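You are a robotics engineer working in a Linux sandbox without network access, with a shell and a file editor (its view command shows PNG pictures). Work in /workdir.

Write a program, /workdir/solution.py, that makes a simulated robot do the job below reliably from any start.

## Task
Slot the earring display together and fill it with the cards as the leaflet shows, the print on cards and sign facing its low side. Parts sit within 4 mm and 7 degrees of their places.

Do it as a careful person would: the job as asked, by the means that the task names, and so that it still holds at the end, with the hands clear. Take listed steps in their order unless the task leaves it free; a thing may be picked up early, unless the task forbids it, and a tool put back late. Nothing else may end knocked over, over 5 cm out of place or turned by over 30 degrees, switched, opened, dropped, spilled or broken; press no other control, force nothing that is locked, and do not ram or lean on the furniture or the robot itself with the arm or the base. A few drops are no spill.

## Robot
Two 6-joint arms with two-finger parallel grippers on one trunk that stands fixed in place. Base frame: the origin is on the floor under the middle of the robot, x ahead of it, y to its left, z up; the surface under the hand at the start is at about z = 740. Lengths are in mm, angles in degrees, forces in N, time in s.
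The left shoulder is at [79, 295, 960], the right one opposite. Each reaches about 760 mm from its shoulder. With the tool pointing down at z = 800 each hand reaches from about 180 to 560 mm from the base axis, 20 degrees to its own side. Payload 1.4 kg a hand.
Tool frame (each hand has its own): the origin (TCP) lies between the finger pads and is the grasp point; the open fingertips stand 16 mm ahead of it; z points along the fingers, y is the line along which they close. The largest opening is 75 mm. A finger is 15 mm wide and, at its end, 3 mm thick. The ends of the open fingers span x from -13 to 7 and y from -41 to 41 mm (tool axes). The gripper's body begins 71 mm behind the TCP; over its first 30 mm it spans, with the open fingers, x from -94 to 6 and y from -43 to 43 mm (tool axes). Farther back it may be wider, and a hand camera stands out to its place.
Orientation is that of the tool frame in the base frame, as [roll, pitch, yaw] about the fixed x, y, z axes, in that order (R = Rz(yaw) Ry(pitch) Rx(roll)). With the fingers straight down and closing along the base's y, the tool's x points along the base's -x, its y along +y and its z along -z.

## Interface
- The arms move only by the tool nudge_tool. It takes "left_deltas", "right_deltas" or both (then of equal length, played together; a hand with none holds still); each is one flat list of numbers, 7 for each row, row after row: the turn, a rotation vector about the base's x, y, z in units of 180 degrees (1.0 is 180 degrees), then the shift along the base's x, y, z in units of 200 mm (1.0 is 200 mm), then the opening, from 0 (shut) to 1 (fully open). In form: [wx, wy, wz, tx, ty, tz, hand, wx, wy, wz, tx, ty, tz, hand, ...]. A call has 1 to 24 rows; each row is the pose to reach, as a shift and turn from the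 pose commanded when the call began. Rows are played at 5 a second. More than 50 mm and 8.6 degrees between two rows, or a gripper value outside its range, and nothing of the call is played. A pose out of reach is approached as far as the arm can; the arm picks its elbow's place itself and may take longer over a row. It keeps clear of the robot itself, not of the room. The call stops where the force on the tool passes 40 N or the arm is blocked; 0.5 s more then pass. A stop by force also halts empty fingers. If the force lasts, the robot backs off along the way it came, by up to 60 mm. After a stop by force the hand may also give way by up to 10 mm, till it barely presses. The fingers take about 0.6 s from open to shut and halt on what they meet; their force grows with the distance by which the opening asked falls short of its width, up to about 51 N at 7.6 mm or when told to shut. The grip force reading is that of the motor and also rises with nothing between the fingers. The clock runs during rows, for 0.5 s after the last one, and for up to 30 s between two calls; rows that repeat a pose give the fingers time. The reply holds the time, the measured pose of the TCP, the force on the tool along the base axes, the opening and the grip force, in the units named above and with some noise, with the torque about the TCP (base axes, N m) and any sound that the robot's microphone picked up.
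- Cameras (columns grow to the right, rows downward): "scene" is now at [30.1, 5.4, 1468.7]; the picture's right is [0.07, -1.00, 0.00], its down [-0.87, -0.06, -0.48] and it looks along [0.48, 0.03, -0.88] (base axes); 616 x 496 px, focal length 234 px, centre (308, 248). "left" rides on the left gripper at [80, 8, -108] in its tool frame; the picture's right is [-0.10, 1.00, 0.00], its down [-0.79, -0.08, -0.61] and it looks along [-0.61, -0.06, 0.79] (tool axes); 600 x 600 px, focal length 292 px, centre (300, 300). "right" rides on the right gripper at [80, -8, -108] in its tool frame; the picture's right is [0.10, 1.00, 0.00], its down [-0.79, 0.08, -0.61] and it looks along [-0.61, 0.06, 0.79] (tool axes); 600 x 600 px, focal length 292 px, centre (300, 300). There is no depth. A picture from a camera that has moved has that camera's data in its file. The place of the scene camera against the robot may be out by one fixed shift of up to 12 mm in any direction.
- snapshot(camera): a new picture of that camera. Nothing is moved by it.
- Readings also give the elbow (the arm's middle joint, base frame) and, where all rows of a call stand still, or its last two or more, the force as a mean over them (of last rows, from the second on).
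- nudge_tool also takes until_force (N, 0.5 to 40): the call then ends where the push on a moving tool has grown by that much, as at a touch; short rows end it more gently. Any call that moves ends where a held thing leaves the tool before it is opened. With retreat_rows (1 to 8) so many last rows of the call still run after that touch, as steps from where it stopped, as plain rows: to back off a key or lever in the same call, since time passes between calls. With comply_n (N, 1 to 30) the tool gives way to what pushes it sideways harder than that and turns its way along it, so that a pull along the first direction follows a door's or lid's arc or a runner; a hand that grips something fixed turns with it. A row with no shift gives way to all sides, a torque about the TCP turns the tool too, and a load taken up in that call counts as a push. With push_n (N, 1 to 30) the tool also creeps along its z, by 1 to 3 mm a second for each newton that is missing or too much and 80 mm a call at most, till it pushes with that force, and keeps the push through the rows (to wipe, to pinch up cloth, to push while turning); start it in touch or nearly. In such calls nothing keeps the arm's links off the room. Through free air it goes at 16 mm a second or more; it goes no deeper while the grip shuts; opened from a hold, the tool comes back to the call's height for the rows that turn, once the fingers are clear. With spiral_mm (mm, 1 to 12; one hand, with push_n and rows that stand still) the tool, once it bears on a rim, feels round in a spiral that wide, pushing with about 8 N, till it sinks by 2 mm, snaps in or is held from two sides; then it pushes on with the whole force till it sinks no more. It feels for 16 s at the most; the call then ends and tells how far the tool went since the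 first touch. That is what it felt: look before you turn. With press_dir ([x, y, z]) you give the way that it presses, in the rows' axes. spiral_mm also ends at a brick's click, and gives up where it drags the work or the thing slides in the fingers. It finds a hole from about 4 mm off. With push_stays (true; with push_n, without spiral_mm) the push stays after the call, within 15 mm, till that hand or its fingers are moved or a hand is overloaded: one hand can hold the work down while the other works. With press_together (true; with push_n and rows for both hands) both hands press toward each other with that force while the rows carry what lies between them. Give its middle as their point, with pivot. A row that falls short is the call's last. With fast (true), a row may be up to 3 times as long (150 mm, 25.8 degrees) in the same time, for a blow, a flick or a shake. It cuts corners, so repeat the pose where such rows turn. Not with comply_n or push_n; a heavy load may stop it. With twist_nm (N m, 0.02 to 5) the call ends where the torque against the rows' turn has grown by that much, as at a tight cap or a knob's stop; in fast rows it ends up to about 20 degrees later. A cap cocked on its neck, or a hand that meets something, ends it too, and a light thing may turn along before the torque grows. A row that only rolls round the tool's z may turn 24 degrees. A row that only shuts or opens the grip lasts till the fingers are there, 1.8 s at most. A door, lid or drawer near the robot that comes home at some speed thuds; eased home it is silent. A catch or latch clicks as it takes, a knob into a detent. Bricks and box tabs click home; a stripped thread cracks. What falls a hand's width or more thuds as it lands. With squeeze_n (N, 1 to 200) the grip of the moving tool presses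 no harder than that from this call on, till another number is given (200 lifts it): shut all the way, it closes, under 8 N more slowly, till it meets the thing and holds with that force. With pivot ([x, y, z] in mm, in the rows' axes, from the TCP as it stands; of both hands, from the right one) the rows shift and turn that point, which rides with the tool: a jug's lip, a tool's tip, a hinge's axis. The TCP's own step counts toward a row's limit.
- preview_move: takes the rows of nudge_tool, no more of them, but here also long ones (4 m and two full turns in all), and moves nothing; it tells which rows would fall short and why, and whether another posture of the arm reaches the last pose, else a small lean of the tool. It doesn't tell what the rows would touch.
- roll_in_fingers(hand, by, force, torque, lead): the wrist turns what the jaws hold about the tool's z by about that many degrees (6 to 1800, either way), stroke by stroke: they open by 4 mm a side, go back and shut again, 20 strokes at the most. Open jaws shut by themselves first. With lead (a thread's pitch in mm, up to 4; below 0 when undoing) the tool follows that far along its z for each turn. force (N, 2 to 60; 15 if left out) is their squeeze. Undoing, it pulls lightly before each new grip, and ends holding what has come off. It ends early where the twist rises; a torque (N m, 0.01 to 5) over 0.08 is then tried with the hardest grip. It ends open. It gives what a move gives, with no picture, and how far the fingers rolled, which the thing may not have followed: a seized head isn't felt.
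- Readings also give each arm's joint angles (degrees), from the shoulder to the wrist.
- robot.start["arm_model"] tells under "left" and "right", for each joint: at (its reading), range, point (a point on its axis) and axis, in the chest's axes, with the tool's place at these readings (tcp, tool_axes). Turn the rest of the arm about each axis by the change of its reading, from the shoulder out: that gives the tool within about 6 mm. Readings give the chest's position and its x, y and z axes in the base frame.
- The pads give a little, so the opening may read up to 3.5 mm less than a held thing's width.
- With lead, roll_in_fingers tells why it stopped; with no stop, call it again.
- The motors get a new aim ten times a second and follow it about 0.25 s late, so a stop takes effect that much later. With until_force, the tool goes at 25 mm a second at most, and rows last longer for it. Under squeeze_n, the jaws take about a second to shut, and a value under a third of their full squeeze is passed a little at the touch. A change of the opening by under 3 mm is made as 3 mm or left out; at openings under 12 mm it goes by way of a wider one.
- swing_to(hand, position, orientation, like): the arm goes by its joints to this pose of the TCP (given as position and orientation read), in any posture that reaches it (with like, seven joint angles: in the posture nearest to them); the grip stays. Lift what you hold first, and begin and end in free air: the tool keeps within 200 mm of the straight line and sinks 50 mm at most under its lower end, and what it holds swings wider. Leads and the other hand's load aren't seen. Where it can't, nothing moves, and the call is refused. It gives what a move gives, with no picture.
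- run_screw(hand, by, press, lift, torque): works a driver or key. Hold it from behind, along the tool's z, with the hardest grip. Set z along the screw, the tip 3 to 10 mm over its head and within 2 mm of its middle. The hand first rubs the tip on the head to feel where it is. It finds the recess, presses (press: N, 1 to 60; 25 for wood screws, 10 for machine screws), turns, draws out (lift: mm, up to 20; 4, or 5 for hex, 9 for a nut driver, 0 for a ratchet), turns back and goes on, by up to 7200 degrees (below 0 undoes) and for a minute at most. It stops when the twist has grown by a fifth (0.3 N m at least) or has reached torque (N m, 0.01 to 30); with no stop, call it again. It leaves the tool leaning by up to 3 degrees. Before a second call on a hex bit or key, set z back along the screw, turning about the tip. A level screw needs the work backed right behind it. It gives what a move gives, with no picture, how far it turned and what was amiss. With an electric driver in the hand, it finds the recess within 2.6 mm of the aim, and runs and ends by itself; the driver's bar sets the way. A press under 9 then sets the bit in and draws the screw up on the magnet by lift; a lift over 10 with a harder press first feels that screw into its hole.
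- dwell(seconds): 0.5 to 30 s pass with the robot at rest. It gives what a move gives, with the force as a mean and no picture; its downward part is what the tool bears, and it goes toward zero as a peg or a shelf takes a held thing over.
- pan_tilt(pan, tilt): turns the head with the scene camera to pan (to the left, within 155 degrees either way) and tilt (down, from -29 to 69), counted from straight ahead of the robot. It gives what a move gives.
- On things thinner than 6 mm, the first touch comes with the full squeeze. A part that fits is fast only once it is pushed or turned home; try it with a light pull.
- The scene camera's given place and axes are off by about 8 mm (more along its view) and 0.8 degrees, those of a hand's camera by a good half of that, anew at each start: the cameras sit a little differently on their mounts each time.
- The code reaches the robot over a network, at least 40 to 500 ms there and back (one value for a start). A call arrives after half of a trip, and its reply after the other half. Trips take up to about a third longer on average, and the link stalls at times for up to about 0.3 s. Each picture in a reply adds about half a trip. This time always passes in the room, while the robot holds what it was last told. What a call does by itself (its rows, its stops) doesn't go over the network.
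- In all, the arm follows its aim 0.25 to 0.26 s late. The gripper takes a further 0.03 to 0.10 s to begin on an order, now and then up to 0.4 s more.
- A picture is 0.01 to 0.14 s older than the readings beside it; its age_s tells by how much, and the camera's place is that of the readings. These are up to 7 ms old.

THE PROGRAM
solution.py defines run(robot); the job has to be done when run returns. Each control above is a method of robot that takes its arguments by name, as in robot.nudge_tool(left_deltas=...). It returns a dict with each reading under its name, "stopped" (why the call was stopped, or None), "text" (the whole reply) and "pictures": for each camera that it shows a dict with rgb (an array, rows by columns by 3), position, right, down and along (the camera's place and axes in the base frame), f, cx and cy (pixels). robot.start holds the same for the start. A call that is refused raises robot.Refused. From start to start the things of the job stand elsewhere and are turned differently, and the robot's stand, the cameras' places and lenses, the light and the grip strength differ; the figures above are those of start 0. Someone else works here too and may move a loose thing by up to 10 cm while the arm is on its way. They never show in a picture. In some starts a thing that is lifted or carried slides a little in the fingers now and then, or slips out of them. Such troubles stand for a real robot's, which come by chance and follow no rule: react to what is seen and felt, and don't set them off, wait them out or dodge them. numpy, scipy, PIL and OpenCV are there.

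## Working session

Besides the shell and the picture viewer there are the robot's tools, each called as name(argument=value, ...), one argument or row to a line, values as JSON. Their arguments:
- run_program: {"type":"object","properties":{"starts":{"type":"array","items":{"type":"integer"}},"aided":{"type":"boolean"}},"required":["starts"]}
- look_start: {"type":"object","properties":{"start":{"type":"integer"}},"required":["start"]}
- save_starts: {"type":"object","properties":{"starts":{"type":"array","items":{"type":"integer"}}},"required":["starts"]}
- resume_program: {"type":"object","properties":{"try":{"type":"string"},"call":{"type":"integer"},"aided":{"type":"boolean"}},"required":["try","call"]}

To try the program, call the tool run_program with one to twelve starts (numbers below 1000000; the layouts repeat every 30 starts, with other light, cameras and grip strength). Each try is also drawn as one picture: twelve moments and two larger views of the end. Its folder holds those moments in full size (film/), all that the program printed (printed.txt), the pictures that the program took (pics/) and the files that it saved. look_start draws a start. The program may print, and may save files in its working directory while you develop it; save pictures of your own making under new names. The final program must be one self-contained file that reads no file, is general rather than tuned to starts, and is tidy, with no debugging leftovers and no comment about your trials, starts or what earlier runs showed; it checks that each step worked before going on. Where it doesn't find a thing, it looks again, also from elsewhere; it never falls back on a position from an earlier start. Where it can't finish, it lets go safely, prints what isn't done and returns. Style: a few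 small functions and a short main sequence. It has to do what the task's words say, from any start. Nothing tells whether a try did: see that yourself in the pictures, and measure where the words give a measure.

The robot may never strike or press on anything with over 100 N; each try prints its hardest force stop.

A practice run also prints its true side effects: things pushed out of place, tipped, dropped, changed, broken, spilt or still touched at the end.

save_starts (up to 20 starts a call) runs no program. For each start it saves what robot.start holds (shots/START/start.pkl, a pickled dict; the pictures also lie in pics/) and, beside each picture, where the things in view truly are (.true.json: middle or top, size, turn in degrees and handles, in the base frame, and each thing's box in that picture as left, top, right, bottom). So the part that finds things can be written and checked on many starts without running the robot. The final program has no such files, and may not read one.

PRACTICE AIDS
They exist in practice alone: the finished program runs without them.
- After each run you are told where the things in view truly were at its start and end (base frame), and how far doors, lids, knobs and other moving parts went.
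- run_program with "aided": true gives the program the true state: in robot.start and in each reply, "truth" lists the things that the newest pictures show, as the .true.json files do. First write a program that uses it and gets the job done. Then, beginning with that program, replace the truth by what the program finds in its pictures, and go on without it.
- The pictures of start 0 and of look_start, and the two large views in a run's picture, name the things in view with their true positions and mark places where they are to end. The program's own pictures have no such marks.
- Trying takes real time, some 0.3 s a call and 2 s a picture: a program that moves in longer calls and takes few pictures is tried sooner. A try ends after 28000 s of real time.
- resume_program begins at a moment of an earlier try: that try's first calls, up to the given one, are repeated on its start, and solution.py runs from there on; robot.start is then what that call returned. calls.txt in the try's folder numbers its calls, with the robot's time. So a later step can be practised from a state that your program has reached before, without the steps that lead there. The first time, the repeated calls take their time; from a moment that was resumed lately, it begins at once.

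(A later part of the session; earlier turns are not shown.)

```bash
cd /workdir && cat src/p4* src/p5*
```

```text
# ---------------------------------------------------------------- moving an arm

class Stopped(Trouble):
    """A move that the robot ended early."""


class Arm(Linkage):
    """Moves are given as true joint angles; the aim leads each joint by what its friction holds back."""
    FRICTION = np.array([0.08, 0.6, 0.25, 0.2, 0.15, 0.17])
    STIFFNESS = np.array([80, 80, 80, 10, 10, 10]) * RAD

    def __init__(self, robot, belief, name):
        super().__init__(belief, name, robot.start)
        self.robot, self.held, self.asked, self.claim = robot, None, 75.0, NOTHING
        self.aim, self.bias = self.q.copy(), np.zeros(6)
        self.rest = np.array([55 * np.sign(self.shoulder[1, 3]), -8, 98, 72, 0, 0])

    @property
    def hand(self):
        """The solids that ride on the tool."""
        solids = jaws(self.opening)
        return np.concatenate([solids, moved(self.held.seat, self.held.shape.solids)]) if self.held else solids

    @property
    def solids(self):
        return self.body(self.true_q, self.hand)

    def play(self, aims):
        for first in range(0, len(aims), 24):
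            start, rows = chain(self.shoulder, self.aim)[-1], []
            for self.aim in np.clip(aims[first:first + 24], LOWEST - (0, 0, 7, 0, 0, 0), HIGHEST):
                tool = chain(self.shoulder, self.aim)[-1]
                rows += [*unpose(tool @ inv(start))[3:] / 180, *(tool - start)[:3, 3] / 200, self.asked / 75]
            reply = self.robot.nudge_tool(**{self.name + "_deltas": [float(v) for v in rows]})
            self.read(pose_read(reply, self.name), reply[self.name + "_gripper_width"])
            self.force = np.array(reply[self.name + "_force"])
            if reply["stopped"]:
                self.aim = self.q + self.bias
                raise Stopped(f"the {self.name} arm was stopped: {reply['stopped']}")

    def steps(self, a, b, size):
        """Joint angles from a to b, so close that no part of the hand goes much farther than size between two."""
        turn = abs(b - a)[[0, 4, 5]].sum() + abs((b - a)[1:4].sum())
        count = int(max(norm((b - a) * (9, 8, 6, 5, 4, 3)) / size, turn / 8)) + 1
        return [a + (b - a) * (k + 1) / count for k in range(count)]

    def aim_for(self, q):
        return q - self.error(weight_torques(chain(self.shoulder, q))) + self.bias

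    def learn(self, short):
        """Lead the joints by what they fell short, as far as that shows at the tool."""
        poses = chain(self.shoulder, self.q)
        effect = np.array([adjoint(inv(poses[-1]) @ M)[:, 3:] @ axis for M, axis in zip(poses, AXES)]) * (1, 1, 1, 3, 3, 3)
        self.bias += np.linalg.solve(effect @ effect.T + 4 * np.eye(6), effect @ effect.T @ short)

    def follow(self, way, pace=27.0):
        """Go through these true joint angles in free air."""
        aims, last, lead = [], self.aim, np.clip(self.aim - self.q - self.bias, -self.FRICTION, self.FRICTION)
        for before, q in zip([self.true_q] + way, way):
            lead = np.clip(lead + 3 * (q - before), -self.FRICTION, self.FRICTION)
            aim = self.aim_for(q) + lead
            aims += self.steps(last, aim, pace)
            last = aim
        if len(aims) > 2:
            aims.insert(-1, (aims[-2] + 2 * aims[-1]) / 3)
        self.play(aims + [last])
        if norm((self.tool(way[-1]) - self.pose)[:3, 3]) > 25:
            self.aim = self.q + self.bias
            raise Stopped(f"the {self.name} arm fell short")
        self.learn(0.5 * (way[-1] - self.true_q))

    def alight(self, tool):
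        """Come down to a tool pose with every joint arriving from a fixed side, so that its friction repeats."""
        goal = self.joints(tool)
        down = goal - self.joints(raised(tool, 6))
        sense = np.where(down < -0.02, -1, 1)
        aim = self.aim_for(goal) + sense * self.FRICTION
        back = aim - down - sense * (2 * self.FRICTION + 0.25)
        self.play(self.steps(self.aim, back, 16) + [back, aim - down, aim - down / 2, aim, aim])
        self.learn(0.85 * (goal - self.true_q))

    def hover(self, goal, grip, tolerance):
        """Bring what the tool has or will have in a grip to a pose, from which it can sink straight down."""
        for attempt in range(8):
            self.alight(goal @ grip)
            if (abs(unpose(inv(goal) @ self.pose @ inv(grip))) < np.multiply(tolerance, 1 + attempt / 8)).all():
                return True
        return False

    def pull(self, tool):
        """Move the aim on by what the tool lacks of a pose, however far it trails."""
        aim = self.aim + self.joints(tool) - self.true_q
        self.play(self.steps(self.aim, aim, 12))

    def press(self, point, force):
        """Press straight down on a point, with a force."""
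        poses = chain(self.root.pose, self.true_q)
        torque = np.array([np.cross(point - M[:3, 3], (0, 0, -force)) @ M[:3, :3] @ axis for M, axis in zip(poses, AXES)])
        lead = torque / 1000 / self.STIFFNESS
        aim = self.q + self.bias + lead + np.clip(lead, -self.FRICTION, self.FRICTION)
        self.play(self.steps(self.aim, aim, 12) + [aim])
        self.belief.fade(self.slack, 1, self.SLACK / 2)

    def relax(self):
        """Stop pressing on whatever the hand touches."""
        self.play(self.steps(self.aim, self.q + self.bias, 12))

    def grip(self, opening):
        self.asked = opening
        self.play([self.aim] * 3)


# ---------------------------------------------------------------- the work place

PLATE = np.array([block((-75, 160), (-420, 420), (835, 895))])
SHOULDERS = np.array([block((15, 110), (y - 50, y + 50), (895, 1060)) for y in (-300, 300)])
FREE = 18.0
# how far a thing may shift at a touch: on the table, in the fingers, and in a slot
LYING = np.array([1, 1, 0.003, 0.001, 0.001, 0.4])
PINCHED = np.array([0.6, 0.1, 0.6, 0.2, 0.8, 0.15])
SLOTTED = {SIDE: np.array([0.2, 0.15, 0.3, 0.9, 0.2, 0.1]), RAIL: np.array([0.6, 0.2, 0.5, 0.6, 0.25, 0.1]),
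           CARD: np.array([0.3, 0.2, 0.3, 1.5, 0.3, 0.4]), SIGN: np.array([0.6, 0.3, 0.3, 1.0, 0.15, 0.15])}


class Bench:
    """The robot, the things that it has found, and the ways between them."""

    def __init__(self, robot):
        self.robot, self.belief, self.random = robot, Belief(), np.random.default_rng(0)
        self.table = Frame(self.belief, None, pose(z=TABLE_Z), (0, 0, 2, 0.1, 0.1, 0))
        self.arms = self.left, self.right = [Arm(robot, self.belief, name) for name in ("left", "right")]
        self.head = Frame(self.belief, None, np.eye(4), (7, 7, 11, 0.6, 0.6, 0.6))
        self.things, self.free, self.heights = [], None, np.full(CELLS.shape[:2], TABLE_Z)
        self.margin = 40.0
        for arm in self.arms:
            self.belief.observe(self.table, arm, inv(self.table.pose) @ arm.pose, np.diag([0.06, 0.06, 0.06, 0, 0, 0]))
            fit(View(robot.start["pictures"][arm.name], arm.camera), arm.fingers, NOTHING)

    def other(self, arm):
        return self.right if arm is self.left else self.left

    def solids(self, *without):
        standing = [t.solids for t in self.things if t not in without and t.parent not in self.arms]
        return np.concatenate([PLATE] + standing)

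    def clearance(self, arm, without=(), extra=NOTHING, alone=False):
        """A function that tells how far the arm, at some joint angles with some hand, is from everything."""
        fixed = np.concatenate([self.solids(*without), extra])
        other = np.concatenate([self.other(arm).solids, self.other(arm).claim])

        def clear(q, hand):
            body = arm.body(q, hand)
            points = np.concatenate([body.reshape(-1, 3), body.mean(1)])
            least = min(gap(body, fixed, 50), gap(body[:-1], SHOULDERS, 50), (points[:, 2] - self.heights[cell_of(points)]).min())
            return least if alone else min(least, gap(body, other, 75) - 25)
        return clear

    # ---- looking

    def view(self, arm=None):
        """A new picture from a hand or from the head."""
        name = arm.name if arm else "scene"
        picture = self.robot.snapshot(camera=name)["pictures"][name]
        if arm:
            arm.read(camera_read(picture) @ inv(arm.mount))
        else:
            self.head.local = camera_read(picture)
        return View(picture, arm.camera if arm else self.head)

    def screens(self, camera, *without):
        bodies = [a.solids[:-3] if a.camera is camera else a.solids for a in self.arms]
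        return np.concatenate([self.solids(*without)] + bodies)

    def slack(self, thing):
        return LYING if thing.parent is self.table else PINCHED if thing.parent in self.arms else SLOTTED.get(thing.shape, LYING)

    def touch(self, bearer, hard=1.0):
        """Allow for a thing, and all that stands on it, having shifted a little."""
        for thing in self.things:
            if thing.bearer is bearer:
                self.belief.fade(thing.index, 1 if thing is bearer else 0.9, self.slack(thing) * (hard if thing is bearer else 1))

    def look(self, view):
        """Fit all things in a picture, the surest and plainest first; gives the share of each that was found."""
        def plain(thing):
            outline = Outline(view, thing.shape, inv(view.camera.pose) @ thing.pose, NOTHING)
            return thing.parent is self.table, len(outline.pixels) * thing.shape.size[1] * (3 if thing.shape is BASE else 1)
        for arm in self.arms:
            if view.camera is arm.camera and arm.opening > 25 and not arm.held:
                fit(view, arm.fingers, NOTHING, 0.6)
        for thing in self.things:
            if thing.parent is self.table:
                thing.doubt(LYING * (0.2 if thing.shape is BASE else 0.5))
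        return {thing: fit(view, thing, self.screens(view.camera), loose=4 * self.slack(thing))
                for thing in sorted(self.things, key=plain, reverse=True) if thing.colour}

    def haze(self, camera, thing, anchors, solids):
        """How unsure a thing would be against the anchors after a picture from this camera pose."""
        def information(t):
            own = Outline(Lens(), t.shape, inv(camera) @ t.pose, moved(inv(t.pose), solids)).information(0.6)[1]
            back = adjoint(inv(t.pose) @ thing.pose)
            return back.T @ own @ back
        loose = inv(sum(map(information, anchors)) + np.diag([0.3, 0.3, 0.3, 3, 3, 3])) if anchors else np.zeros((6, 6))
        seen = information(thing)
        return inv(inv(np.eye(6) + seen @ loose) @ seen + 0.1 * np.eye(6)).diagonal()

    def viewpoints(self, arm, middle, count):
        """Random joint angles from which the hand's camera sees a point, clear of everything."""
        clear, hand, found = self.clearance(arm), arm.hand, []
        least = (-180, 15, 170, -30, -28, 14) if self.margin == FREE else (-180, 30, 270, -30, -28, 14)
        for turn, slope, far, roll, across, up in self.random.uniform(least, (180, 75, 380, 30, 28, 36), (3000, 6)):
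            sight = pose(*middle, rz=turn) @ pose(ry=90 + slope) @ pose(z=-far, rz=90 + roll)
            q = arm.joints(sight @ pose(rx=-up) @ pose(ry=across) @ inv(arm.camera.seat))
            if arm.leeway(q) > 4 and clear(q, hand) > self.margin + 5:
                found.append(q)
                if len(found) == count:
                    break
        return found

    def watch(self, arm, thing, anchors=(), elsewhere=False):
        """Take the hand's camera to where it sees a thing well, unless it does already."""
        middle, weights = thing.solids.mean((0, 1)), (1, 1, 1, 0.3, 1, 1)
        solids, now = np.concatenate([self.solids(), self.other(arm).solids]), arm.true_q

        def cost(q):
            screens = np.concatenate([solids, arm.body(q, arm.hand)[:-3]])
            way = norm(q - now)
            haze = np.sqrt(self.haze(arm.tool(q) @ arm.camera.seat, thing, anchors, screens) @ weights)
            return haze * (1 + way / 500) * (3 if elsewhere and way < 35 else 1) * (0.7 if way == 0 else 1)
        options = self.viewpoints(arm, middle, 40) + [now] * (not elsewhere)
        for q in sorted(options, key=cost)[:6]:
            way = [] if q is now else self.route(arm, q)
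            if way is not None:
                return self.go(arm, way)
        raise Trouble(f"no way to look at the {thing.name}")

    # ---- moving

    def wander(self, arm, q, towards):
        """Joint angles a random step on: up and in towards the shoulder, or part of the way to others."""
        if self.random.random() < 0.5:
            return q + (towards - q) * self.random.uniform(0, 0.7, 6) + self.random.normal((0, -5, 0, 0, 0, 0), 7)
        tool = arm.tool(q)
        inward = unit((arm.shoulder - tool)[:3, 3] * (1, 1, 0)) * self.random.uniform(-0.1, 1.2)
        return arm.joints(pose(*self.random.uniform(15, 130) * (inward + self.random.normal((0, 0, 1), 0.2))) @ tool)

    def route(self, arm, goal):
        """Joint angles that lead the arm to a goal clear of everything, by a wide margin if it can; or None."""
        clear, hand = self.clearance(arm), arm.hand
        ends = [(arm.tool(q), clear(q, hand)) for q in (arm.true_q, goal)]

        def passable(q):
            here = arm.tool(q)[:3, 3]
            need = min(margin, *(max(room - 3, min(room - 0.5, 3)) + 0.15 * norm(here - tool[:3, 3]) for tool, room in ends))
            return clear(q, hand) >= need

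        def joined(a, b):
            dense = arm.steps(a, b, 16)[::-1]
            return all(map(passable, dense[0::4] + dense[2::4] + dense[1::2]))

        def shortened(way):
            far = next((k for k in range(len(way) - 1, 1, -1) if joined(way[0], way[k])), 1)
            return way[far:] if far == len(way) - 1 else [way[far]] + shortened(way[far:])
        for margin, tries in ((max(self.margin, 32), 150), (self.margin, 900)):
            if joined(arm.true_q, goal):
                return [goal]
            trees = [[arm.true_q]], [[goal]]
            for k in range(tries):
                own, other = trees[k % 2], trees[1 - k % 2]
                branch = own[self.random.integers(len(own))]
                q = self.wander(arm, branch[-1], other[0][0])
                if arm.leeway(q) > 2 and joined(branch[-1], q):
                    own.append(branch + [q])
                    near = min(other, key=lambda b: norm(b[-1] - q))
                    if joined(q, near[-1]):
                        return shortened(near + own[-1][::-1] if k % 2 else own[-1] + near[::-1])
        return None

    def go(self, arm, way):
        if way:
            arm.follow([q for q in way for _ in range(2)][:-1])

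    def travel(self, arm, goal, then=()):
        """Go to a goal; the other arm makes way if it would be too near there or at the joint angles that follow."""
        other = self.other(arm)
        crowded = any(gap(arm.body(q, arm.hand), other.solids, 70) < 25 + FREE for q in [goal, *then])
        way = None if crowded else self.route(arm, goal)
        if way is None and norm(other.true_q - other.rest) > 10:
            self.go(other, self.route(other, other.rest))
            way = self.route(arm, goal)
        if way is None:
            raise Trouble(f"no free way for the {arm.name} arm")
        self.go(arm, way)

    def park(self):
        for arm in self.arms:
            if norm(arm.true_q - arm.rest) > 10:
                self.travel(arm, arm.rest)

    def way_out(self, arm, clear, tool, hand, rise=0.0):
        """Joint angles from a tool pose, first risen upright, out to free air; and the least room on that way."""
        inward = unit((arm.shoulder - tool)[:3, 3] * (1, 1, 0))
        best = None, -99.0
        for direction in unit(np.array([(0, 0, 1), (0, 0, 1) - tool[:3, 2], 0.45 * inward + (0, 0, 1)])):
            way, least = [], 99.0
            for length in range(0, 150, 8):
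                way.append(arm.joints(pose(*direction * length) @ raised(tool, rise)))
                room = clear(way[-1], hand)
                least = min(least, arm.leeway(way[-1]), room + max(4 - length / 4, 0))
                if least <= best[1] or least < 0:
                    break
                if room > FREE - length / 16 and length >= 16:
                    best = way, least
                    break
            if best[1] > 5:
                break
        return best
```

```bash
cd /workdir && cat src/p1* src/p6*
```

```text
"""Slots the earring display together and fills it with its cards.

Every thing is a shape whose place is held in one Kalman filter, together with the errors of the
arms and cameras. Each picture corrects the filter where the shapes' edges are found in it.
Lengths are in mm, angles in degrees.
"""
import itertools
from collections import namedtuple

import cv2
import numpy as np
from numpy.linalg import inv, norm
from scipy.optimize import linear_sum_assignment

RAD = np.pi / 180


class Trouble(Exception):
    """A step that could not be done."""


# ---------------------------------------------------------------- geometry

def pose(x=0.0, y=0.0, z=0.0, rx=0.0, ry=0.0, rz=0.0):
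    """4 x 4 pose from a shift and a rotation vector."""
    M = np.eye(4)
    M[:3, :3] = cv2.Rodrigues(np.array([rx, ry, rz], float) * RAD)[0]
    M[:3, 3] = x, y, z
    return M


def unpose(M):
    return np.r_[M[:3, 3], cv2.Rodrigues(M[:3, :3])[0].ravel() / RAD]


def heading(M):
    return np.arctan2(M[1, 0], M[0, 0]) / RAD


def raised(M, height):
    return pose(z=height) @ M


def level(M):
    """The pose without its lean."""
    return pose(*M[:3, 3], rz=heading(M))


def moved(M, points):
    return points @ M[:3, :3].T + M[:3, 3]


def unit(v):
    return v / np.maximum(norm(v, axis=-1, keepdims=True), 1e-9)


def adjoint(M):
    """Takes a small move in the axes of M to the same move in the axes of its parent."""
    A = np.zeros((6, 6))
    A[:3, :3] = A[3:, 3:] = M[:3, :3]
    A[:3, 3:] = np.cross(M[:3, 3], M[:3, :3].T).T * RAD
    return A


FACES = [(0, 1, 3, 2), (4, 6, 7, 5), (0, 4, 5, 1), (2, 3, 7, 6), (0, 2, 6, 4), (1, 5, 7, 3)]
NOTHING = np.zeros((0, 8, 3))


def block(xs, ys, zs):
    """A solid is the array of its eight corners."""
    return np.array(list(itertools.product(xs, ys, zs)), float)


def taper(low, high):
    """The solid between two rectangles (xs, ys, z)."""
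    return np.array([(r[0][i], r[1][j], r[2]) for i in (0, 1) for j in (0, 1) for r in (low, high)], float)


def planes(solids):
    faces = solids[:, FACES]
    middle = faces.mean(2)
    normal = unit(np.cross(faces[:, :, 2] - faces[:, :, 0], faces[:, :, 3] - faces[:, :, 1]))
    normal *= np.sign((normal * (middle - solids.mean(1)[:, None])).sum(2))[..., None]
    return normal, (normal * middle).sum(2)


def gap(these, those, enough=40.0):
    """A lower bound of the least distance between two sets of solids, below 0 where they overlap."""
    apart = np.maximum(these.min(1)[:, None] - those.max(1), those.min(1) - these.max(1)[:, None]).max(2)
    i, j = np.nonzero(apart < enough)
    best = apart[i, j]
    for solids, k, corners in ((these, i, those[j]), (those, j, these[i])):
        used, k = np.unique(k, return_inverse=True)
        normal, offset = planes(solids[used])
        best = np.maximum(best, ((normal[k] @ corners.transpose(0, 2, 1)).min(2) - offset[k]).max(1))
    return best.min(initial=enough)


def hidden(eye, points, solids):
    """Which points the solids hide from the eye."""
    normal, offset = planes(solids)
    room = (offset - 0.12 - normal @ eye)[..., None]
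    rate = normal @ (points - eye).T + 1e-9
    enter = np.where(rate < 0, room / rate, 0).max(1, initial=0)
    leave = np.where(rate > 0, room / rate, 1).min(1, initial=1)
    return (enter < leave).any(0)


# ---------------------------------------------------------------- shapes

class Shape:
    """Solids, and points on their edges with the edge's direction and its two faces' normals and widths."""

    def __init__(self, solids, edges):
        self.solids = np.array(solids)
        rows = []
        for number, (a, b, first, second, widths) in enumerate(edges):
            a, b = np.array(a, float), np.array(b, float)
            count = int(np.clip(norm(b - a) / 3, 1, 50))
            rows += [np.r_[a + (b - a) * (k + 0.5) / count, unit(b - a), first, second, widths, number]
                     for k in range(count)]
        rows = np.array(rows)
        self.points, self.along = rows[:, :3], rows[:, 3:6]
        self.normals, self.widths, self.edge = rows[:, 6:12].reshape(-1, 2, 3), rows[:, 12:14], rows[:, 14].astype(int)


def board(xs, tops, thickness, bottom=0.0):
    """A board standing in the x-z plane, whose top steps from each x to the next."""
    ys = (-thickness / 2, thickness / 2)
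    steps = list(zip(xs, xs[1:], tops))
    outline = np.array([(xs[0], 0, bottom)] + [(x, 0, top) for a, b, top in steps for x in (a, b)] + [(xs[-1], 0, bottom)], float)
    runs = np.roll(outline, -1, 0) - outline
    outward = unit(np.cross(runs, (0, 1, 0)))
    edges = []
    for k, (a, run) in enumerate(zip(outline, runs)):
        for y in ys:
            edges.append((a + (0, y, 0), a + run + (0, y, 0), (0, np.sign(y), 0), outward[k], (15, thickness)))
        if run @ outward[k - 1] < 0:
            edges.append((a + (0, ys[0], 0), a + (0, ys[1], 0), outward[k - 1], outward[k], (norm(runs[k - 1]), norm(run))))
    shape = Shape([block((a, b), ys, (bottom, top)) for a, b, top in steps], edges)
    shape.size = np.array([xs[-1] - xs[0], thickness, max(tops)])
    return shape


def slab(length, thickness, height, bottom=0.0):
    return board((-length / 2, length / 2), (height,), thickness, bottom)


def jaws(opening):
    """The fingers' solids in the tool frame."""
    tip, knee, root = ((-6.5, 5.5), (0, 2.8), 16), ((-30, 5.5), (0, 7.5), -11), ((-94, 6), (0, 27), -55)
    finger = np.array([taper(knee, tip), taper(root, knee)]) + (0, opening / 2, 0)
    return np.concatenate([finger, finger * (1, -1, 1)])


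def fingers(opening):
    """The fingers, with the outline that their own camera sees."""
    outer = np.array([(5.1, 3.1, 14), (5.3, 7.5, -11.2), (5.6, 18.5, -38)]) + (0, opening / 2, 0)
    inner = np.array([(-7.7, 0.1, 14), (-18.7, 0.2, 2.2), (-46.4, 1.85, -30)]) + (0, opening / 2, 0)
    edges = []
    for side, k in itertools.product((-1, 1), (0, 1)):
        edges.append((*outer[k:k + 2] * (1, side, 1), (1, 0, 0), (0, side, 0), (9, 9)))
        edges.append((*inner[k:k + 2] * (1, side, 1), (0, -side, 0), (-1, 0, 0), (40, 9)))
    return Shape(jaws(opening), edges)


BASE = slab(232, 160, 22, 2)
SIDE = board((-70, -61.3, -42.7, -30, -17.3, 1.3, 14, 26.7, 45.3, 54, 60.2, 63.8, 70),
             (36, 29, 36, 66, 59, 66, 96, 89, 96, 176, 162, 176), 6)
RAIL = slab(228, 18, 18)
CARD = slab(42, 1.5, 58)
SIGN = slab(216, 3, 44)
CARD_HOLDER = slab(194, 156, 16)
SIDE_HOLDER = slab(232, 144, 18.3)


# ---------------------------------------------------------------- finding the parts

ROUGH = (6, 6, 0.1, 0.02, 0.02, 2.5)
CARD_COLOURS = ("red", "yellow", "green")
SPOTS = [(190, 0), (190, 270), (190, -270), (400, 0), (400, 400), (400, -400), (620, 200), (620, -200)]


class Survey(Bench):
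    """Finds the kit at the start, and again whatever has been moved."""

    def __init__(self, robot):
        super().__init__(robot)

        def loose(name, shape, colour, yaw):
            return Thing(name, shape, colour, self.table, pose(rz=yaw), np.zeros(6))
        self.base = loose("base", BASE, "walnut", -90)
        self.stand = loose("holder of the sides", SIDE_HOLDER, "wood", 0)
        self.holder = loose("card holder", CARD_HOLDER, "wood", -90)
        self.rails = [loose("rail", RAIL, "wood", 90) for _ in range(3)]
        slotted = (0.3, 0.2, 0.1, 0.7, 0.1, 0.2)
        self.sides = [Thing("side", SIDE, "white", self.stand, pose(0, y, 6), slotted) for y in (0, -52)]
        self.sign = Thing("sign", SIGN, "blue", self.stand, pose(0, 52, 6, rz=180), slotted)
        self.cards = [Thing("card", CARD, None, self.holder, pose(x, y, 6), (0.4, 0.3, 0.3, 2.5, 0.3, 0.6))
                      for y in (54.6, -3.4, -61.4) for x in (-66, 0, 66)]
        self.seats = {}

    def lying(self, place):
        """A pose laid flat on the table, as seen from the table."""
        place = inv(self.table.pose) @ place
        return pose(*place[:2, 3], rz=heading(place))

    def group(self, thing):
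        """A thing and all that stands on it."""
        return [thing] + [t for t in self.sides + self.rails + self.cards + [self.sign] if t.bearer is thing is not t]

    def locate(self, view, thing):
        """Search a whole picture for a thing that lies on the table."""
        group, belief, former = self.group(thing), self.belief, (thing.parent, thing.seat)
        solids, trials = self.screens(view.camera, *group), []

        def trial(place):
            thing.put(self.table, place, 40 * LYING)
            belief.observe(view.camera, thing, belief.between(view.camera, thing)[0], np.diag([0.06, 0.06, 0, 0, 0, 0.2]))
            return fit(view, thing, np.concatenate([solids] + [t.solids for t in group])) or 0
        before = belief.x.copy(), belief.P.copy()
        for score, place in candidates(view, thing, solids):
            place = place if place[:2, 0] @ former[1][:2, 0] > 0 else place @ pose(rz=180)
            if gap(moved(self.table.pose @ place, thing.shape.solids), self.solids(*group)) > -6:
                trials.append((trial(place) + score / 2, place))
                belief.x, belief.P = before[0].copy(), before[1].copy()
        merit, place = max(trials, key=lambda t: t[0], default=(0, None))
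        if merit < 1.1:
            thing.put(*former, ROUGH)
            return False
        self.things += [t for t in group if t not in self.things]
        trial(place)
        thing.doubt(3 * LYING)
        return True

    def overview(self, pan):
        self.park()
        self.robot.pan_tilt(pan=pan, tilt=60)
        self.head.doubt((1, 1, 1, 0.1, 0.1, 0.1))
        return self.view()

    def search(self, thing):
        """Look for a thing from the head, and then from the hands all over the table."""
        if any(self.locate(self.overview(pan), thing) for pan in (0, 20, -20)):
            return
        for x, y in SPOTS:
            arm, dummy = self.arms[y < 0], Thing("table", RAIL, None, self.table, pose(x, y, rz=90), [0] * 6)
            self.watch(arm, dummy)
            view = self.view(arm)
            self.look(view)
            if self.locate(view, thing):
                return
        raise Trouble(f"the {thing.name} is nowhere to be seen")

    def confirm(self, arm, thing):
        """Is a thing on the table still where it was? If not, find it."""
        thing.doubt(2 * LYING)
        view = self.view(arm)
        if (self.look(view)[thing] or 0) > 0.4:
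            return True
        if not self.locate(view, thing):
            self.search(thing)
        return False

    def tints(self, view):
        """For each card, how much of each colour the picture shows on its upper part."""
        eye, solids, tints = view.camera.pose[:3, 3], self.screens(view.camera, *self.cards), []
        for card in self.cards:
            points = moved(card.pose, np.mgrid[-15:16:5, :1, 42:55:4].reshape(3, -1).T)
            pixels = view.project(moved(inv(view.camera.pose), points))
            others = np.concatenate([solids] + [c.solids for c in self.cards if c is not card])
            seen = ~hidden(eye, points, others) & (abs(pixels - view.centre) < view.centre).all(1)
            area = abs(unit(eye - points) @ card.pose[:3, 1]) * (view.f / norm(eye - points, axis=1)) ** 2
            tints.append([likeness(view.at(pixels[None])[0], colour) @ (seen * area) for colour in CARD_COLOURS])
        return np.array(tints)

    def survey(self):
        overview = self.overview(0)
        for thing in (self.base, self.stand, self.holder):
            if not self.locate(overview, thing):
                self.search(thing)
        missing = [rail for rail in self.rails if not self.locate(overview, rail)]
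        self.free, self.heights = lay_of_land(overview, self.solids()[1:])
        tints = self.tints(overview)
        for arm, holder in zip(self.arms, (self.holder, self.stand)):
            for thing in (holder, self.base, holder, self.base):
                self.watch(arm, thing, elsewhere=True)
                view = self.view(arm)
                self.look(view)
                tints += self.tints(view)
            self.park()
        for card, column in zip(self.cards, linear_sum_assignment(np.repeat(-unit(tints), 3, 1))[1]):
            card.colour = CARD_COLOURS[column // 3]
            card.name = card.colour + " card"
        self.margin = FREE
        for rail in missing:
            self.search(rail)
        self.free, self.heights = lay_of_land(self.overview(0), self.solids()[1:])
```

```bash
cd /workdir && cat src/p2* src/p3*
```

```text
# ---------------------------------------------------------------- what is believed of places

class Belief:
    """Kalman filter over the errors of all places."""

    def __init__(self):
        self.x, self.P = np.zeros(0), np.zeros((0, 0))

    def add(self, sigma):
        index = np.arange(len(sigma)) + len(self.x)
        self.x, self.P = np.pad(self.x, (0, len(sigma))), np.pad(self.P, (0, len(sigma)))
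        self.fade(index, 0, sigma)
        return index

    def fade(self, index, keep, sigma):
        """Keep a share of what is known of these errors, and add new doubt."""
        keep = keep * np.ones(len(index))
        self.x[index] *= keep
        self.P[index] *= keep[:, None]
        self.P[:, index] *= keep
        self.P[index, index] += np.square(sigma)

    def between(self, a, b):
        """The pose of b as seen from a, and how it changes with the errors (in the axes of b)."""
        (A, Ja), (B, Jb) = a.place(), b.place()
        return inv(A) @ B, adjoint(inv(B)) @ (Jb - Ja)

    def spread(self, a, b):
        H = self.between(a, b)[1]
        return H @ self.P @ H.T

    def observe(self, a, b, seen, information, pull=0.0):
        """Take in that b was seen at this pose from a."""
        before = self.x.copy()
        for _ in range(3):
            now, H = self.between(a, b)
            gain = self.P @ H.T @ inv(information @ H @ self.P @ H.T + np.eye(6))
            self.x = before + gain @ (pull + information @ (unpose(inv(now) @ seen) + H @ (self.x - before)))
        self.P = self.P - gain @ information @ H @ self.P
        self.P = (self.P + self.P.T) / 2


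class Frame:
    """A place, known roughly against its parent."""

    def __init__(self, belief, parent, local, sigma):
        self.belief, self.parent, self.local = belief, parent, local
        self.index = belief.add(sigma)

    def put(self, parent, local, sigma):
        self.parent, self.local = parent, local
        self.belief.fade(self.index, 0, sigma)

    def doubt(self, sigma):
        self.belief.fade(self.index, 1, sigma)

    @property
    def seat(self):
        return self.local @ pose(*self.belief.x[self.index])

    @property
    def pose(self):
        return self.parent.pose @ self.seat if self.parent else self.seat

    def place(self):
        M, J = self.parent.place() if self.parent else (np.eye(4), np.zeros((6, len(self.belief.x))))
        M = M @ self.seat
        J[:, self.index] = adjoint(M)
        return M, J


class Thing(Frame):
    def __init__(self, name, shape, colour, parent, local, sigma):
        super().__init__(parent.belief, parent, local, sigma)
        self.name, self.shape, self.colour = name, shape, colour

    @property
    def solids(self):
        return moved(self.pose, self.shape.solids)

    @property
    def bearer(self):
        """The lowest of the things that it stands on, or itself."""
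        return self.parent.bearer if isinstance(self.parent, Thing) else self


# ---------------------------------------------------------------- the arms' build

LINKS = np.array([(0, 0, 0), (20, 0, 0), (0, 0, 264), (-60, 0, 245), (0, 0, 74), (0, 0, 0)], float)
AXES = np.array([(0, 0, 1), (0, 1, 0), (0, 1, 0), (0, 1, 0), (-1, 0, 0), (0, 0, 1)], float)
TOOL = pose(44, 0, 166.3)
LOWEST, HIGHEST = np.array([(-120, -80, 28, -87, -87, -117), (120, 115, 168, 87, 87, 117)], float)
MASSES = ((1, 1.2, (0, 0, 130)), (2, 1.0, (-50, 0, 140)), (3, 0.4, (0, 0, 60)), (5, 0.8, (8, 0, 70)))
PALM = np.array([block((-94, 6), (-47, 47), (-92, -55)), block((-78, -10), (-34, 34), (-205, -92)),
                 block((-10, 102), (-22, 22), (-140, -98))])
FOREARM = np.array([block((-100, 20), (-40, 40), (-30, 285))])
WRIST = np.array([block((-40, 40), (-42, 42), (-30, 110))])


def chain(shoulder, q):
    """The poses of the six joints and of the tool."""
    poses = [shoulder]
    for link, axis, angle in zip(LINKS, AXES, q):
        poses.append(poses[-1] @ pose(*link, *(axis * angle)))
    return poses[1:] + [poses[-1] @ TOOL]


def angles(shoulder, tool):
    """The joint angles for a tool pose; out of reach, the elbow's goes on below its limit."""
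    wrist = inv(shoulder) @ tool @ inv(TOOL)
    turn = np.arctan2(wrist[1, 3], wrist[0, 3]) / RAD
    wrist = pose(rz=-turn) @ wrist
    pitch, lean = np.arctan2(wrist[0, 2], wrist[2, 2]) % (2 * np.pi), np.arcsin(np.clip(wrist[1, 2], -1, 1))
    out, up = wrist[0, 3] - LINKS[1, 0] - LINKS[4, 2] * np.sin(pitch), wrist[2, 3] - LINKS[4, 2] * np.cos(pitch)
    upper, lower, reach = LINKS[2, 2], norm(LINKS[3]), np.hypot(out, up)
    bend = np.arccos(np.clip((reach ** 2 - upper ** 2 - lower ** 2) / (2 * upper * lower), -1, 1))
    lift = np.arctan2(out, up) - np.arctan2(lower * np.sin(bend), upper + lower * np.cos(bend))
    bend += np.arctan2(-LINKS[3, 0], LINKS[3, 2]) - max(reach - upper - lower, 0) * RAD
    roll = np.arctan2(wrist[1, 0], wrist[1, 1])
    return np.r_[turn, np.array([lift, bend, pitch - lift - bend, lean, roll]) / RAD]


def weight_torques(poses):
    torque = np.zeros(6)
    for joint, mass, centre in MASSES:
        for k in range(joint + 1):
            lever, axis = moved(poses[joint], np.array(centre)) - poses[k][:3, 3], poses[k][:3, :3] @ AXES[k]
            torque[k] += mass * 0.0098 * (lever[0] * axis[1] - lever[1] * axis[0])
    return torque


def pose_read(reply, name):
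    roll, pitch, yaw = reply[name + "_orientation"]
    return pose(*reply[name + "_position"], rz=yaw) @ pose(ry=pitch) @ pose(rx=roll)


def camera_read(picture):
    M = np.eye(4)
    M[:3] = np.c_[picture["right"], picture["down"], picture["along"], picture["position"]]
    return pose(*unpose(M))


class Linkage:
    """An arm as a place: where its tool truly is, given the joint readings."""
    OFFSET = (0.7, 1.0, 1.0, 2.5, 2.2, 2.5)
    SAG = (0.01, 0.1, 0.15, 0.6, 1.0, 0.5)
    SLACK = np.array([0.1, 0.1, 0.12, 0.2, 0.25, 0.25])

    def __init__(self, belief, name, start):
        self.belief, self.name = belief, name
        self.shoulder = pose(60, 300 if name == "left" else -300, 960)
        self.root = Frame(belief, None, self.shoulder, (12, 10, 6, 0.4, 0.6, 0.1))
        self.offset, self.sag, self.slack = belief.add(self.OFFSET), belief.add(self.SAG), belief.add(self.SLACK)
        self.mount = inv(pose_read(start, name)) @ camera_read(start["pictures"][name])
        self.camera = Frame(belief, self, self.mount, (4, 4, 6, 0.3, 0.3, 0.3))
        self.fingers = Thing("fingers", None, "black", self, np.eye(4), np.full(6, 0.03))
        self.q = np.zeros(6)
        self.read(pose_read(start, name), start[name + "_gripper_width"])

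    def read(self, tool, opening=None):
        q = angles(self.shoulder, tool)
        keep = np.exp(-abs(q - self.q) / 6)
        self.belief.fade(self.slack, keep, self.SLACK * np.sqrt(1 - keep ** 2))
        self.q, self.torque = q, weight_torques(chain(self.shoulder, q))
        if opening is not None:
            self.opening, self.fingers.shape = opening, fingers(opening)

    def error(self, torque):
        x = self.belief.x
        return x[self.offset] + x[self.slack] + x[self.sag] * torque

    @property
    def true_q(self):
        return self.q + self.error(self.torque)

    @property
    def pose(self):
        return chain(self.root.pose, self.true_q)[-1]

    def place(self):
        root, J = self.root.place()
        poses = chain(root, self.true_q)
        twists = np.array([adjoint(M)[:, 3:] @ axis for M, axis in zip(poses, AXES)]).T
        J[:, self.offset] = J[:, self.slack] = twists
        J[:, self.sag] = twists * self.torque
        return poses[-1], J

    def joints(self, tool):
        return angles(self.root.pose, tool)

    def tool(self, q):
        return chain(self.root.pose, q)[-1]

    def leeway(self, q):
        """How far these true joint angles are from the limits."""
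        q = q - self.belief.x[self.offset]
        return min(((q - LOWEST) * (1, 1, 0.6, 1, 1, 1)).min(), (HIGHEST - q).min())

    def body(self, q, hand):
        """The solids of the arm at these true joint angles: the hand's, two of the palm, the camera, the links."""
        poses = chain(self.root.pose, q)
        return np.concatenate([moved(poses[6], hand), moved(poses[6], PALM), moved(poses[3], WRIST), moved(poses[2], FOREARM)])


# ---------------------------------------------------------------- finding edges in pictures

# log(red / green), log(blue / green), and how far from these a colour may be
COLOURS = {"wood": (0.25, -0.42, 0.25), "walnut": (0.25, -0.22, 0.25), "white": (0.08, -0.13, 0.18),
           "red": (1.0, -0.15, 0.55), "yellow": (0.22, -1.1, 0.5), "green": (-0.42, -0.65, 0.4),
           "blue": (-0.05, 0.15, 0.3), "black": (0.06, -0.1, 0.3), "table": (-0.12, -0.10, 0.16)}


def likeness(rgb, colour):
    """From 0 to 1: how well pixels go with a colour, whatever the shade."""
    red, blue, room = COLOURS[colour]
    logs = np.log(np.maximum(rgb, 0) + 6)
    off = ((logs[..., 0] - logs[..., 1] - red) ** 2 + (logs[..., 2] - logs[..., 1] - blue) ** 2) / room ** 2
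    like = 1 / (1 + off ** 2)
    if colour in ("black", "white"):
        bright = np.clip((rgb[..., 1] - 55) / 30, 0, 1)
        like *= bright if colour == "white" else 1 - bright
    return like


class Lens:
    def __init__(self, f=292.0, cx=300.0, cy=300.0):
        self.f, self.centre = f, np.array([cx, cy]) - 0.5

    def project(self, points):
        return points[..., :2] / np.maximum(points[..., 2:], 1) * self.f + self.centre


class View(Lens):
    """A picture with its camera."""

    def __init__(self, picture, camera):
        super().__init__(picture["f"], picture["cx"], picture["cy"])
        self.camera, self.rgb = camera, cv2.GaussianBlur(picture["rgb"].astype(np.float32), (0, 0), 0.5)

    def at(self, pixels):
        pixels = pixels.astype(np.float32)
        return cv2.remap(self.rgb, pixels[..., 0], pixels[..., 1], cv2.INTER_LINEAR, borderMode=cv2.BORDER_REPLICATE)


class Outline:
    """The edge points of a shape that a view shows, and how a small move of the shape shifts them."""

    def __init__(self, view, shape, seen, solids):
        R, eye = seen[:3, :3], inv(seen)[:3, 3]
        points = moved(seen, shape.points)
        pixels = view.project(points)
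        facing = ((eye - shape.points)[:, None] * shape.normals).sum(2) > 0
        rays = points / np.maximum(points[:, 2:], 1)
        line = np.cross(rays, shape.along @ R.T)
        line /= np.maximum(norm(line[:, :2], axis=1, keepdims=True), 1e-6)
        rate = line @ R * view.f / np.maximum(points[:, 2:], 1)
        faces = -(rate[:, None] * shape.normals[:, ::-1]).sum(2) * shape.widths
        outward = -np.sign(np.where(facing[:, 0], faces[:, 0], faces[:, 1]))[:, None]
        crease = facing.all(1)
        keep = (facing.any(1) & (points[:, 2] > 30) & (pixels > 4).all(1) & (pixels < 2 * view.centre - 4).all(1)
                & ~(crease & (abs(faces).min(1) < 2.5)) & (norm(np.cross(unit(points), shape.along @ R.T), axis=1) > 0.15))
        if len(solids) and keep.any():
            keep[keep] = ~hidden(eye, shape.points[keep], solids)
        self.pixels, self.across, self.crease = pixels[keep], (line[:, :2] * outward)[keep], crease[keep]
        self.points, rate = shape.points[keep], (rate * outward)[keep]
        self.rates = np.c_[rate, np.cross(self.points, rate) * RAD]
        self.edge = shape.edge[keep]
        self.mates = np.bincount(self.edge, minlength=1)[self.edge]
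        self.share = self.mates ** -0.5 / max((self.mates ** -0.5).sum(), 1e-9)

    def information(self, found=1.0):
        weight = found / (0.16 + 0.05 * self.mates)
        return weight, self.rates.T @ (self.rates * weight[:, None])

    def search(self, view, colour, reach):
        """For each point, the offsets and merits of the likeliest edges across it."""
        steps = np.arange(-reach - 3, reach + 3.1, 0.5)
        pixels = self.pixels[:, None] + steps[:, None] * self.across[:, None]
        along = (self.across[:, ::-1] * (-1, 1))[:, None]
        rgb = (view.at(pixels - along) + view.at(pixels) + view.at(pixels + along)) / 3
        slope = norm(rgb[:, 6:-4] - rgb[:, 4:-6], axis=2)
        like = likeness(rgb, colour)
        inner, outer = np.maximum(like[:, 2:-10], like[:, :-12]), like[:, 10:-2]
        left, peak, right = slope[:, :-2], slope[:, 1:-1], slope[:, 2:]
        inner, outer = inner[:, :peak.shape[1]], outer[:, :peak.shape[1]]
        contrast = (peak / (rgb[:, 6:-6].mean(2) + 30)) ** 2
        merit = contrast / (contrast + 0.07 ** 2) * ((peak > left) & (peak >= right))
        merit *= 0.1 + 0.9 * inner * np.where(self.crease[:, None], outer, 1 - 0.3 * outer)
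        offsets = steps[6:-6] + 0.25 * (left - right) / np.minimum(left - 2 * peak + right, -1e-6)
        best = np.argsort(-merit, axis=1)[:, :2 + int(reach // 8)]
        return np.take_along_axis(offsets, best, 1), np.take_along_axis(merit, best, 1)


def align(outline, offsets, merits, root, prior, reach):
    """The moves (as root @ z, z near prior) that lay most of an outline on found edges, the best first."""
    A = outline.rates @ root
    blur = max(reach / 8, 0.6)

    def agreement(z, width):
        return merits / (1 + ((offsets - (z @ A.T)[..., None]) / width) ** 2) ** 2

    def worth(z, width):
        return 60 * agreement(z, width).max(2) @ outline.share - 0.5 * ((z - prior) ** 2).sum(1)

    z = np.zeros((1, 6))
    if reach > 3:
        tried = prior + 1.3 * np.random.default_rng(0).normal(size=(int(40 * reach), 6))
        z = np.r_[z, tried[np.argsort(-worth(tried, 2 * blur))[:int(6 + reach ** 2 / 40)]]]
    for width in np.geomspace(1.3 * blur + 0.4, 1, 10):
        found = agreement(z, width)
        target = (found ** 2 * offsets).sum(2) / ((found ** 2).sum(2) + 1e-12)
        weight = outline.information()[0] * found.max(2) / width ** 2
        z = np.linalg.solve(A.T @ (weight[..., None] * A) + np.eye(6), ((weight * target) @ A + prior)[..., None])[..., 0]
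    found, chosen = agreement(z, 1.5).max(2), []
    for k in np.argsort(-worth(z, 1)):
        if len(chosen) < 1 + reach // 12 and all(abs(A @ (z[k] - z[other])).max() > 3 for other in chosen):
            chosen.append(k)
    return [(z[k], found[k], target[k]) for k in chosen]


Match = namedtuple("Match", "quality surprise seen information pull")


def match(view, thing, solids, loose=0.0):
    """The best place for a thing's outline near where it is believed to be, or None if it is not in view."""
    root = np.linalg.cholesky(thing.belief.spread(view.camera, thing) + np.diag(np.square(loose) + np.full(6, 1e-6)))

    def refine(seen, total, limit):
        outline = Outline(view, thing.shape, seen, solids)
        if len(outline.pixels) >= 6:
            reach = np.clip(np.ceil(3 * norm(outline.rates @ root, axis=1).max() + 1), 3, limit)
            for z, found, target in align(outline, *outline.search(view, thing.colour, reach), root, -total, reach):
                if limit > 3:
                    yield from refine(seen @ pose(*(root @ z)), total + z, 20 if reach > 40 else 6 if reach > 6 else 3)
                else:
                    weight, information = outline.information(found)
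                    yield Match(found @ outline.share, (total + z) @ (total + z), seen, information, outline.rates.T @ (weight * target))
    matches = refine(thing.belief.between(view.camera, thing)[0], np.zeros(6), 100)
    return max(matches, key=lambda m: 120 * m.quality - m.surprise, default=None)


def fit(view, thing, solids, least=0.3, loose=None):
    """Correct the belief by a thing's outline, and give the share of it that was found.

    Where that is poor, the thing may have shifted by about loose.
    """
    solids = moved(inv(thing.pose), solids)
    best = match(view, thing, solids)
    if best is None:
        return None
    if loose is not None and (best.quality < 0.6 or best.surprise > 25):
        wider = match(view, thing, solids, loose)
        if wider and wider.quality > 0.45 and 120 * (wider.quality - best.quality) - wider.surprise + best.surprise > 16:
            thing.doubt(loose)
            best = wider
    if best.quality < least or best.surprise > 50:
        return 0.0
    thing.belief.observe(view.camera, thing, best.seen, best.information, best.pull)
    return best.quality


# ---------------------------------------------------------------- finding things on the table

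TABLE_Z = 740.0
CELL = 3.0
CORNER = np.array([90.0, -750.0])
CELLS = np.dstack(np.mgrid[:300, :500]) * CELL + CORNER


def cell_of(points):
    index = np.clip(np.round((points[..., :2] - CORNER) / CELL).astype(int), 0, np.array(CELLS.shape[:2]) - 1)
    return index[..., 0], index[..., 1]


def grown(mask, size):
    cells = 2 * int(abs(size) / CELL) + 1
    disc = cv2.getStructuringElement(cv2.MORPH_ELLIPSE, (cells, cells))
    return (cv2.dilate if size > 0 else cv2.erode)(mask.astype(np.float32), disc)


def from_above(view, height, solids):
    """The picture laid on a level over the table, and the cells that the solids leave in sight."""
    world = inv(view.camera.pose)
    points = moved(world, np.dstack([CELLS, np.full(CELLS.shape[:2], TABLE_Z + height)]))
    pixels = view.project(points).astype(np.float32)
    sight = np.ones(view.rgb.shape[:2], np.uint8)
    for corners in moved(world, solids):
        if corners[:, 2].min() > 5:
            cv2.fillConvexPoly(sight, cv2.convexHull(view.project(corners).round().astype(np.int32)), 0)
    sight = cv2.remap(sight, pixels[..., 0], pixels[..., 1], cv2.INTER_NEAREST)
    return view.at(pixels), (sight > 0) & (points[..., 2] > 50)


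def bare(rgb, sight):
    """The cells that show the bare table, and the table's usual brightness."""
    logs = np.log(cv2.blur(rgb, (2, 2)) + 6)
    looks = logs - logs[..., 1:2] * (1, 0, 1)
    weight = sight * likeness(rgb, "table") * (norm(CELLS - (430, 0), axis=2) < 400)
    usual = np.median(looks[weight >= 0.6 * weight.max()], 0)
    return (abs(looks - usual) < (0.07, 0.45, 0.1)).all(2), np.exp(usual[1]) - 6


def candidates(view, thing, solids, count=5):
    """The likeliest places on the table of a block of this thing's size and colour."""
    length, width, height = thing.shape.size
    rgb, sight = from_above(view, height, solids)
    table, brightness = bare(rgb, sight)
    shade = rgb[..., 1] / brightness
    like = likeness(rgb, thing.colour) * np.clip((0.9 - shade if thing.colour == "walnut" else shade - 0.45) / 0.25, 0, 1)
    signed = (np.where(table, -1, like) * sight).astype(np.float32)
    reach = int(np.hypot(length, width) / 2 / CELL) + 8
    offsets = np.dstack(np.mgrid[-reach:reach + 1, -reach:reach + 1]) * CELL
    yaws, scores = np.arange(0, 180, 3), []
    for yaw in yaws:
        outside = (abs(offsets @ pose(rz=yaw)[:2, :2]) - (length / 2, width / 2)).max(2)
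        inside, ring = (outside < -1) & (outside > -30), (outside > 4) & (outside < 16)
        kernel = (inside / inside.sum() - ring / ring.sum()).astype(np.float32)
        scores.append(cv2.filter2D(signed, -1, kernel, borderType=cv2.BORDER_CONSTANT))
    best, turn, places = np.max(scores, 0), np.argmax(scores, 0), []
    for _ in range(count):
        at = np.unravel_index(best.argmax(), best.shape)
        if best[at] > 0.5:
            places.append((best[at], pose(*CELLS[at], rz=yaws[turn[at]])))
        best[norm(CELLS - CELLS[at], axis=2) < 0.5 * width + 15] = 0
    return places


def lay_of_land(view, known):
    """Where the table is free to lay things on, and how high unknown things may stand on it and beside it."""
    rgb, sight = from_above(view, 0, known)
    free = np.maximum(grown(grown(bare(rgb, sight)[0], -4), 4), grown(~sight & (abs(CELLS[..., 1]) < 650), 7))
    labels, stats = cv2.connectedComponentsWithStats(grown(grown(free, 13), -13).astype(np.uint8))[1:3]
    free = labels == 1 + stats[1:, cv2.CC_STAT_AREA].argmax()
    eye = view.camera.pose[:3, 3]
    standing, heights = ~free, np.zeros(free.shape)
    for height in range(20, 301, 20):
        heights[standing] = height
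        standing = standing & ~free[cell_of(eye[:2] + (CELLS - eye[:2]) / (1 - height / (eye[2] - TABLE_Z)))]
    broad = grown(grown(free, -25), 25) > 0
    front = np.percentile(CELLS[broad.argmax(0), 0, 0][broad.any(0)], 50)
    middle = CELLS[..., 1][broad & (CELLS[..., 0] < front + 150)]
    beside = np.maximum(middle.min() - CELLS[..., 1], CELLS[..., 1] - middle.max())
    heights = np.where(beside > -50, np.minimum(heights, np.clip(1.5 * beside - 50, 30, 220)), heights)
    heights = np.minimum(heights, np.maximum(0.5 * CELLS[..., 0], 200))
    heights[CELLS[..., 0] < front + 45] = 0
    return free, TABLE_Z + grown(heights, 7)
```

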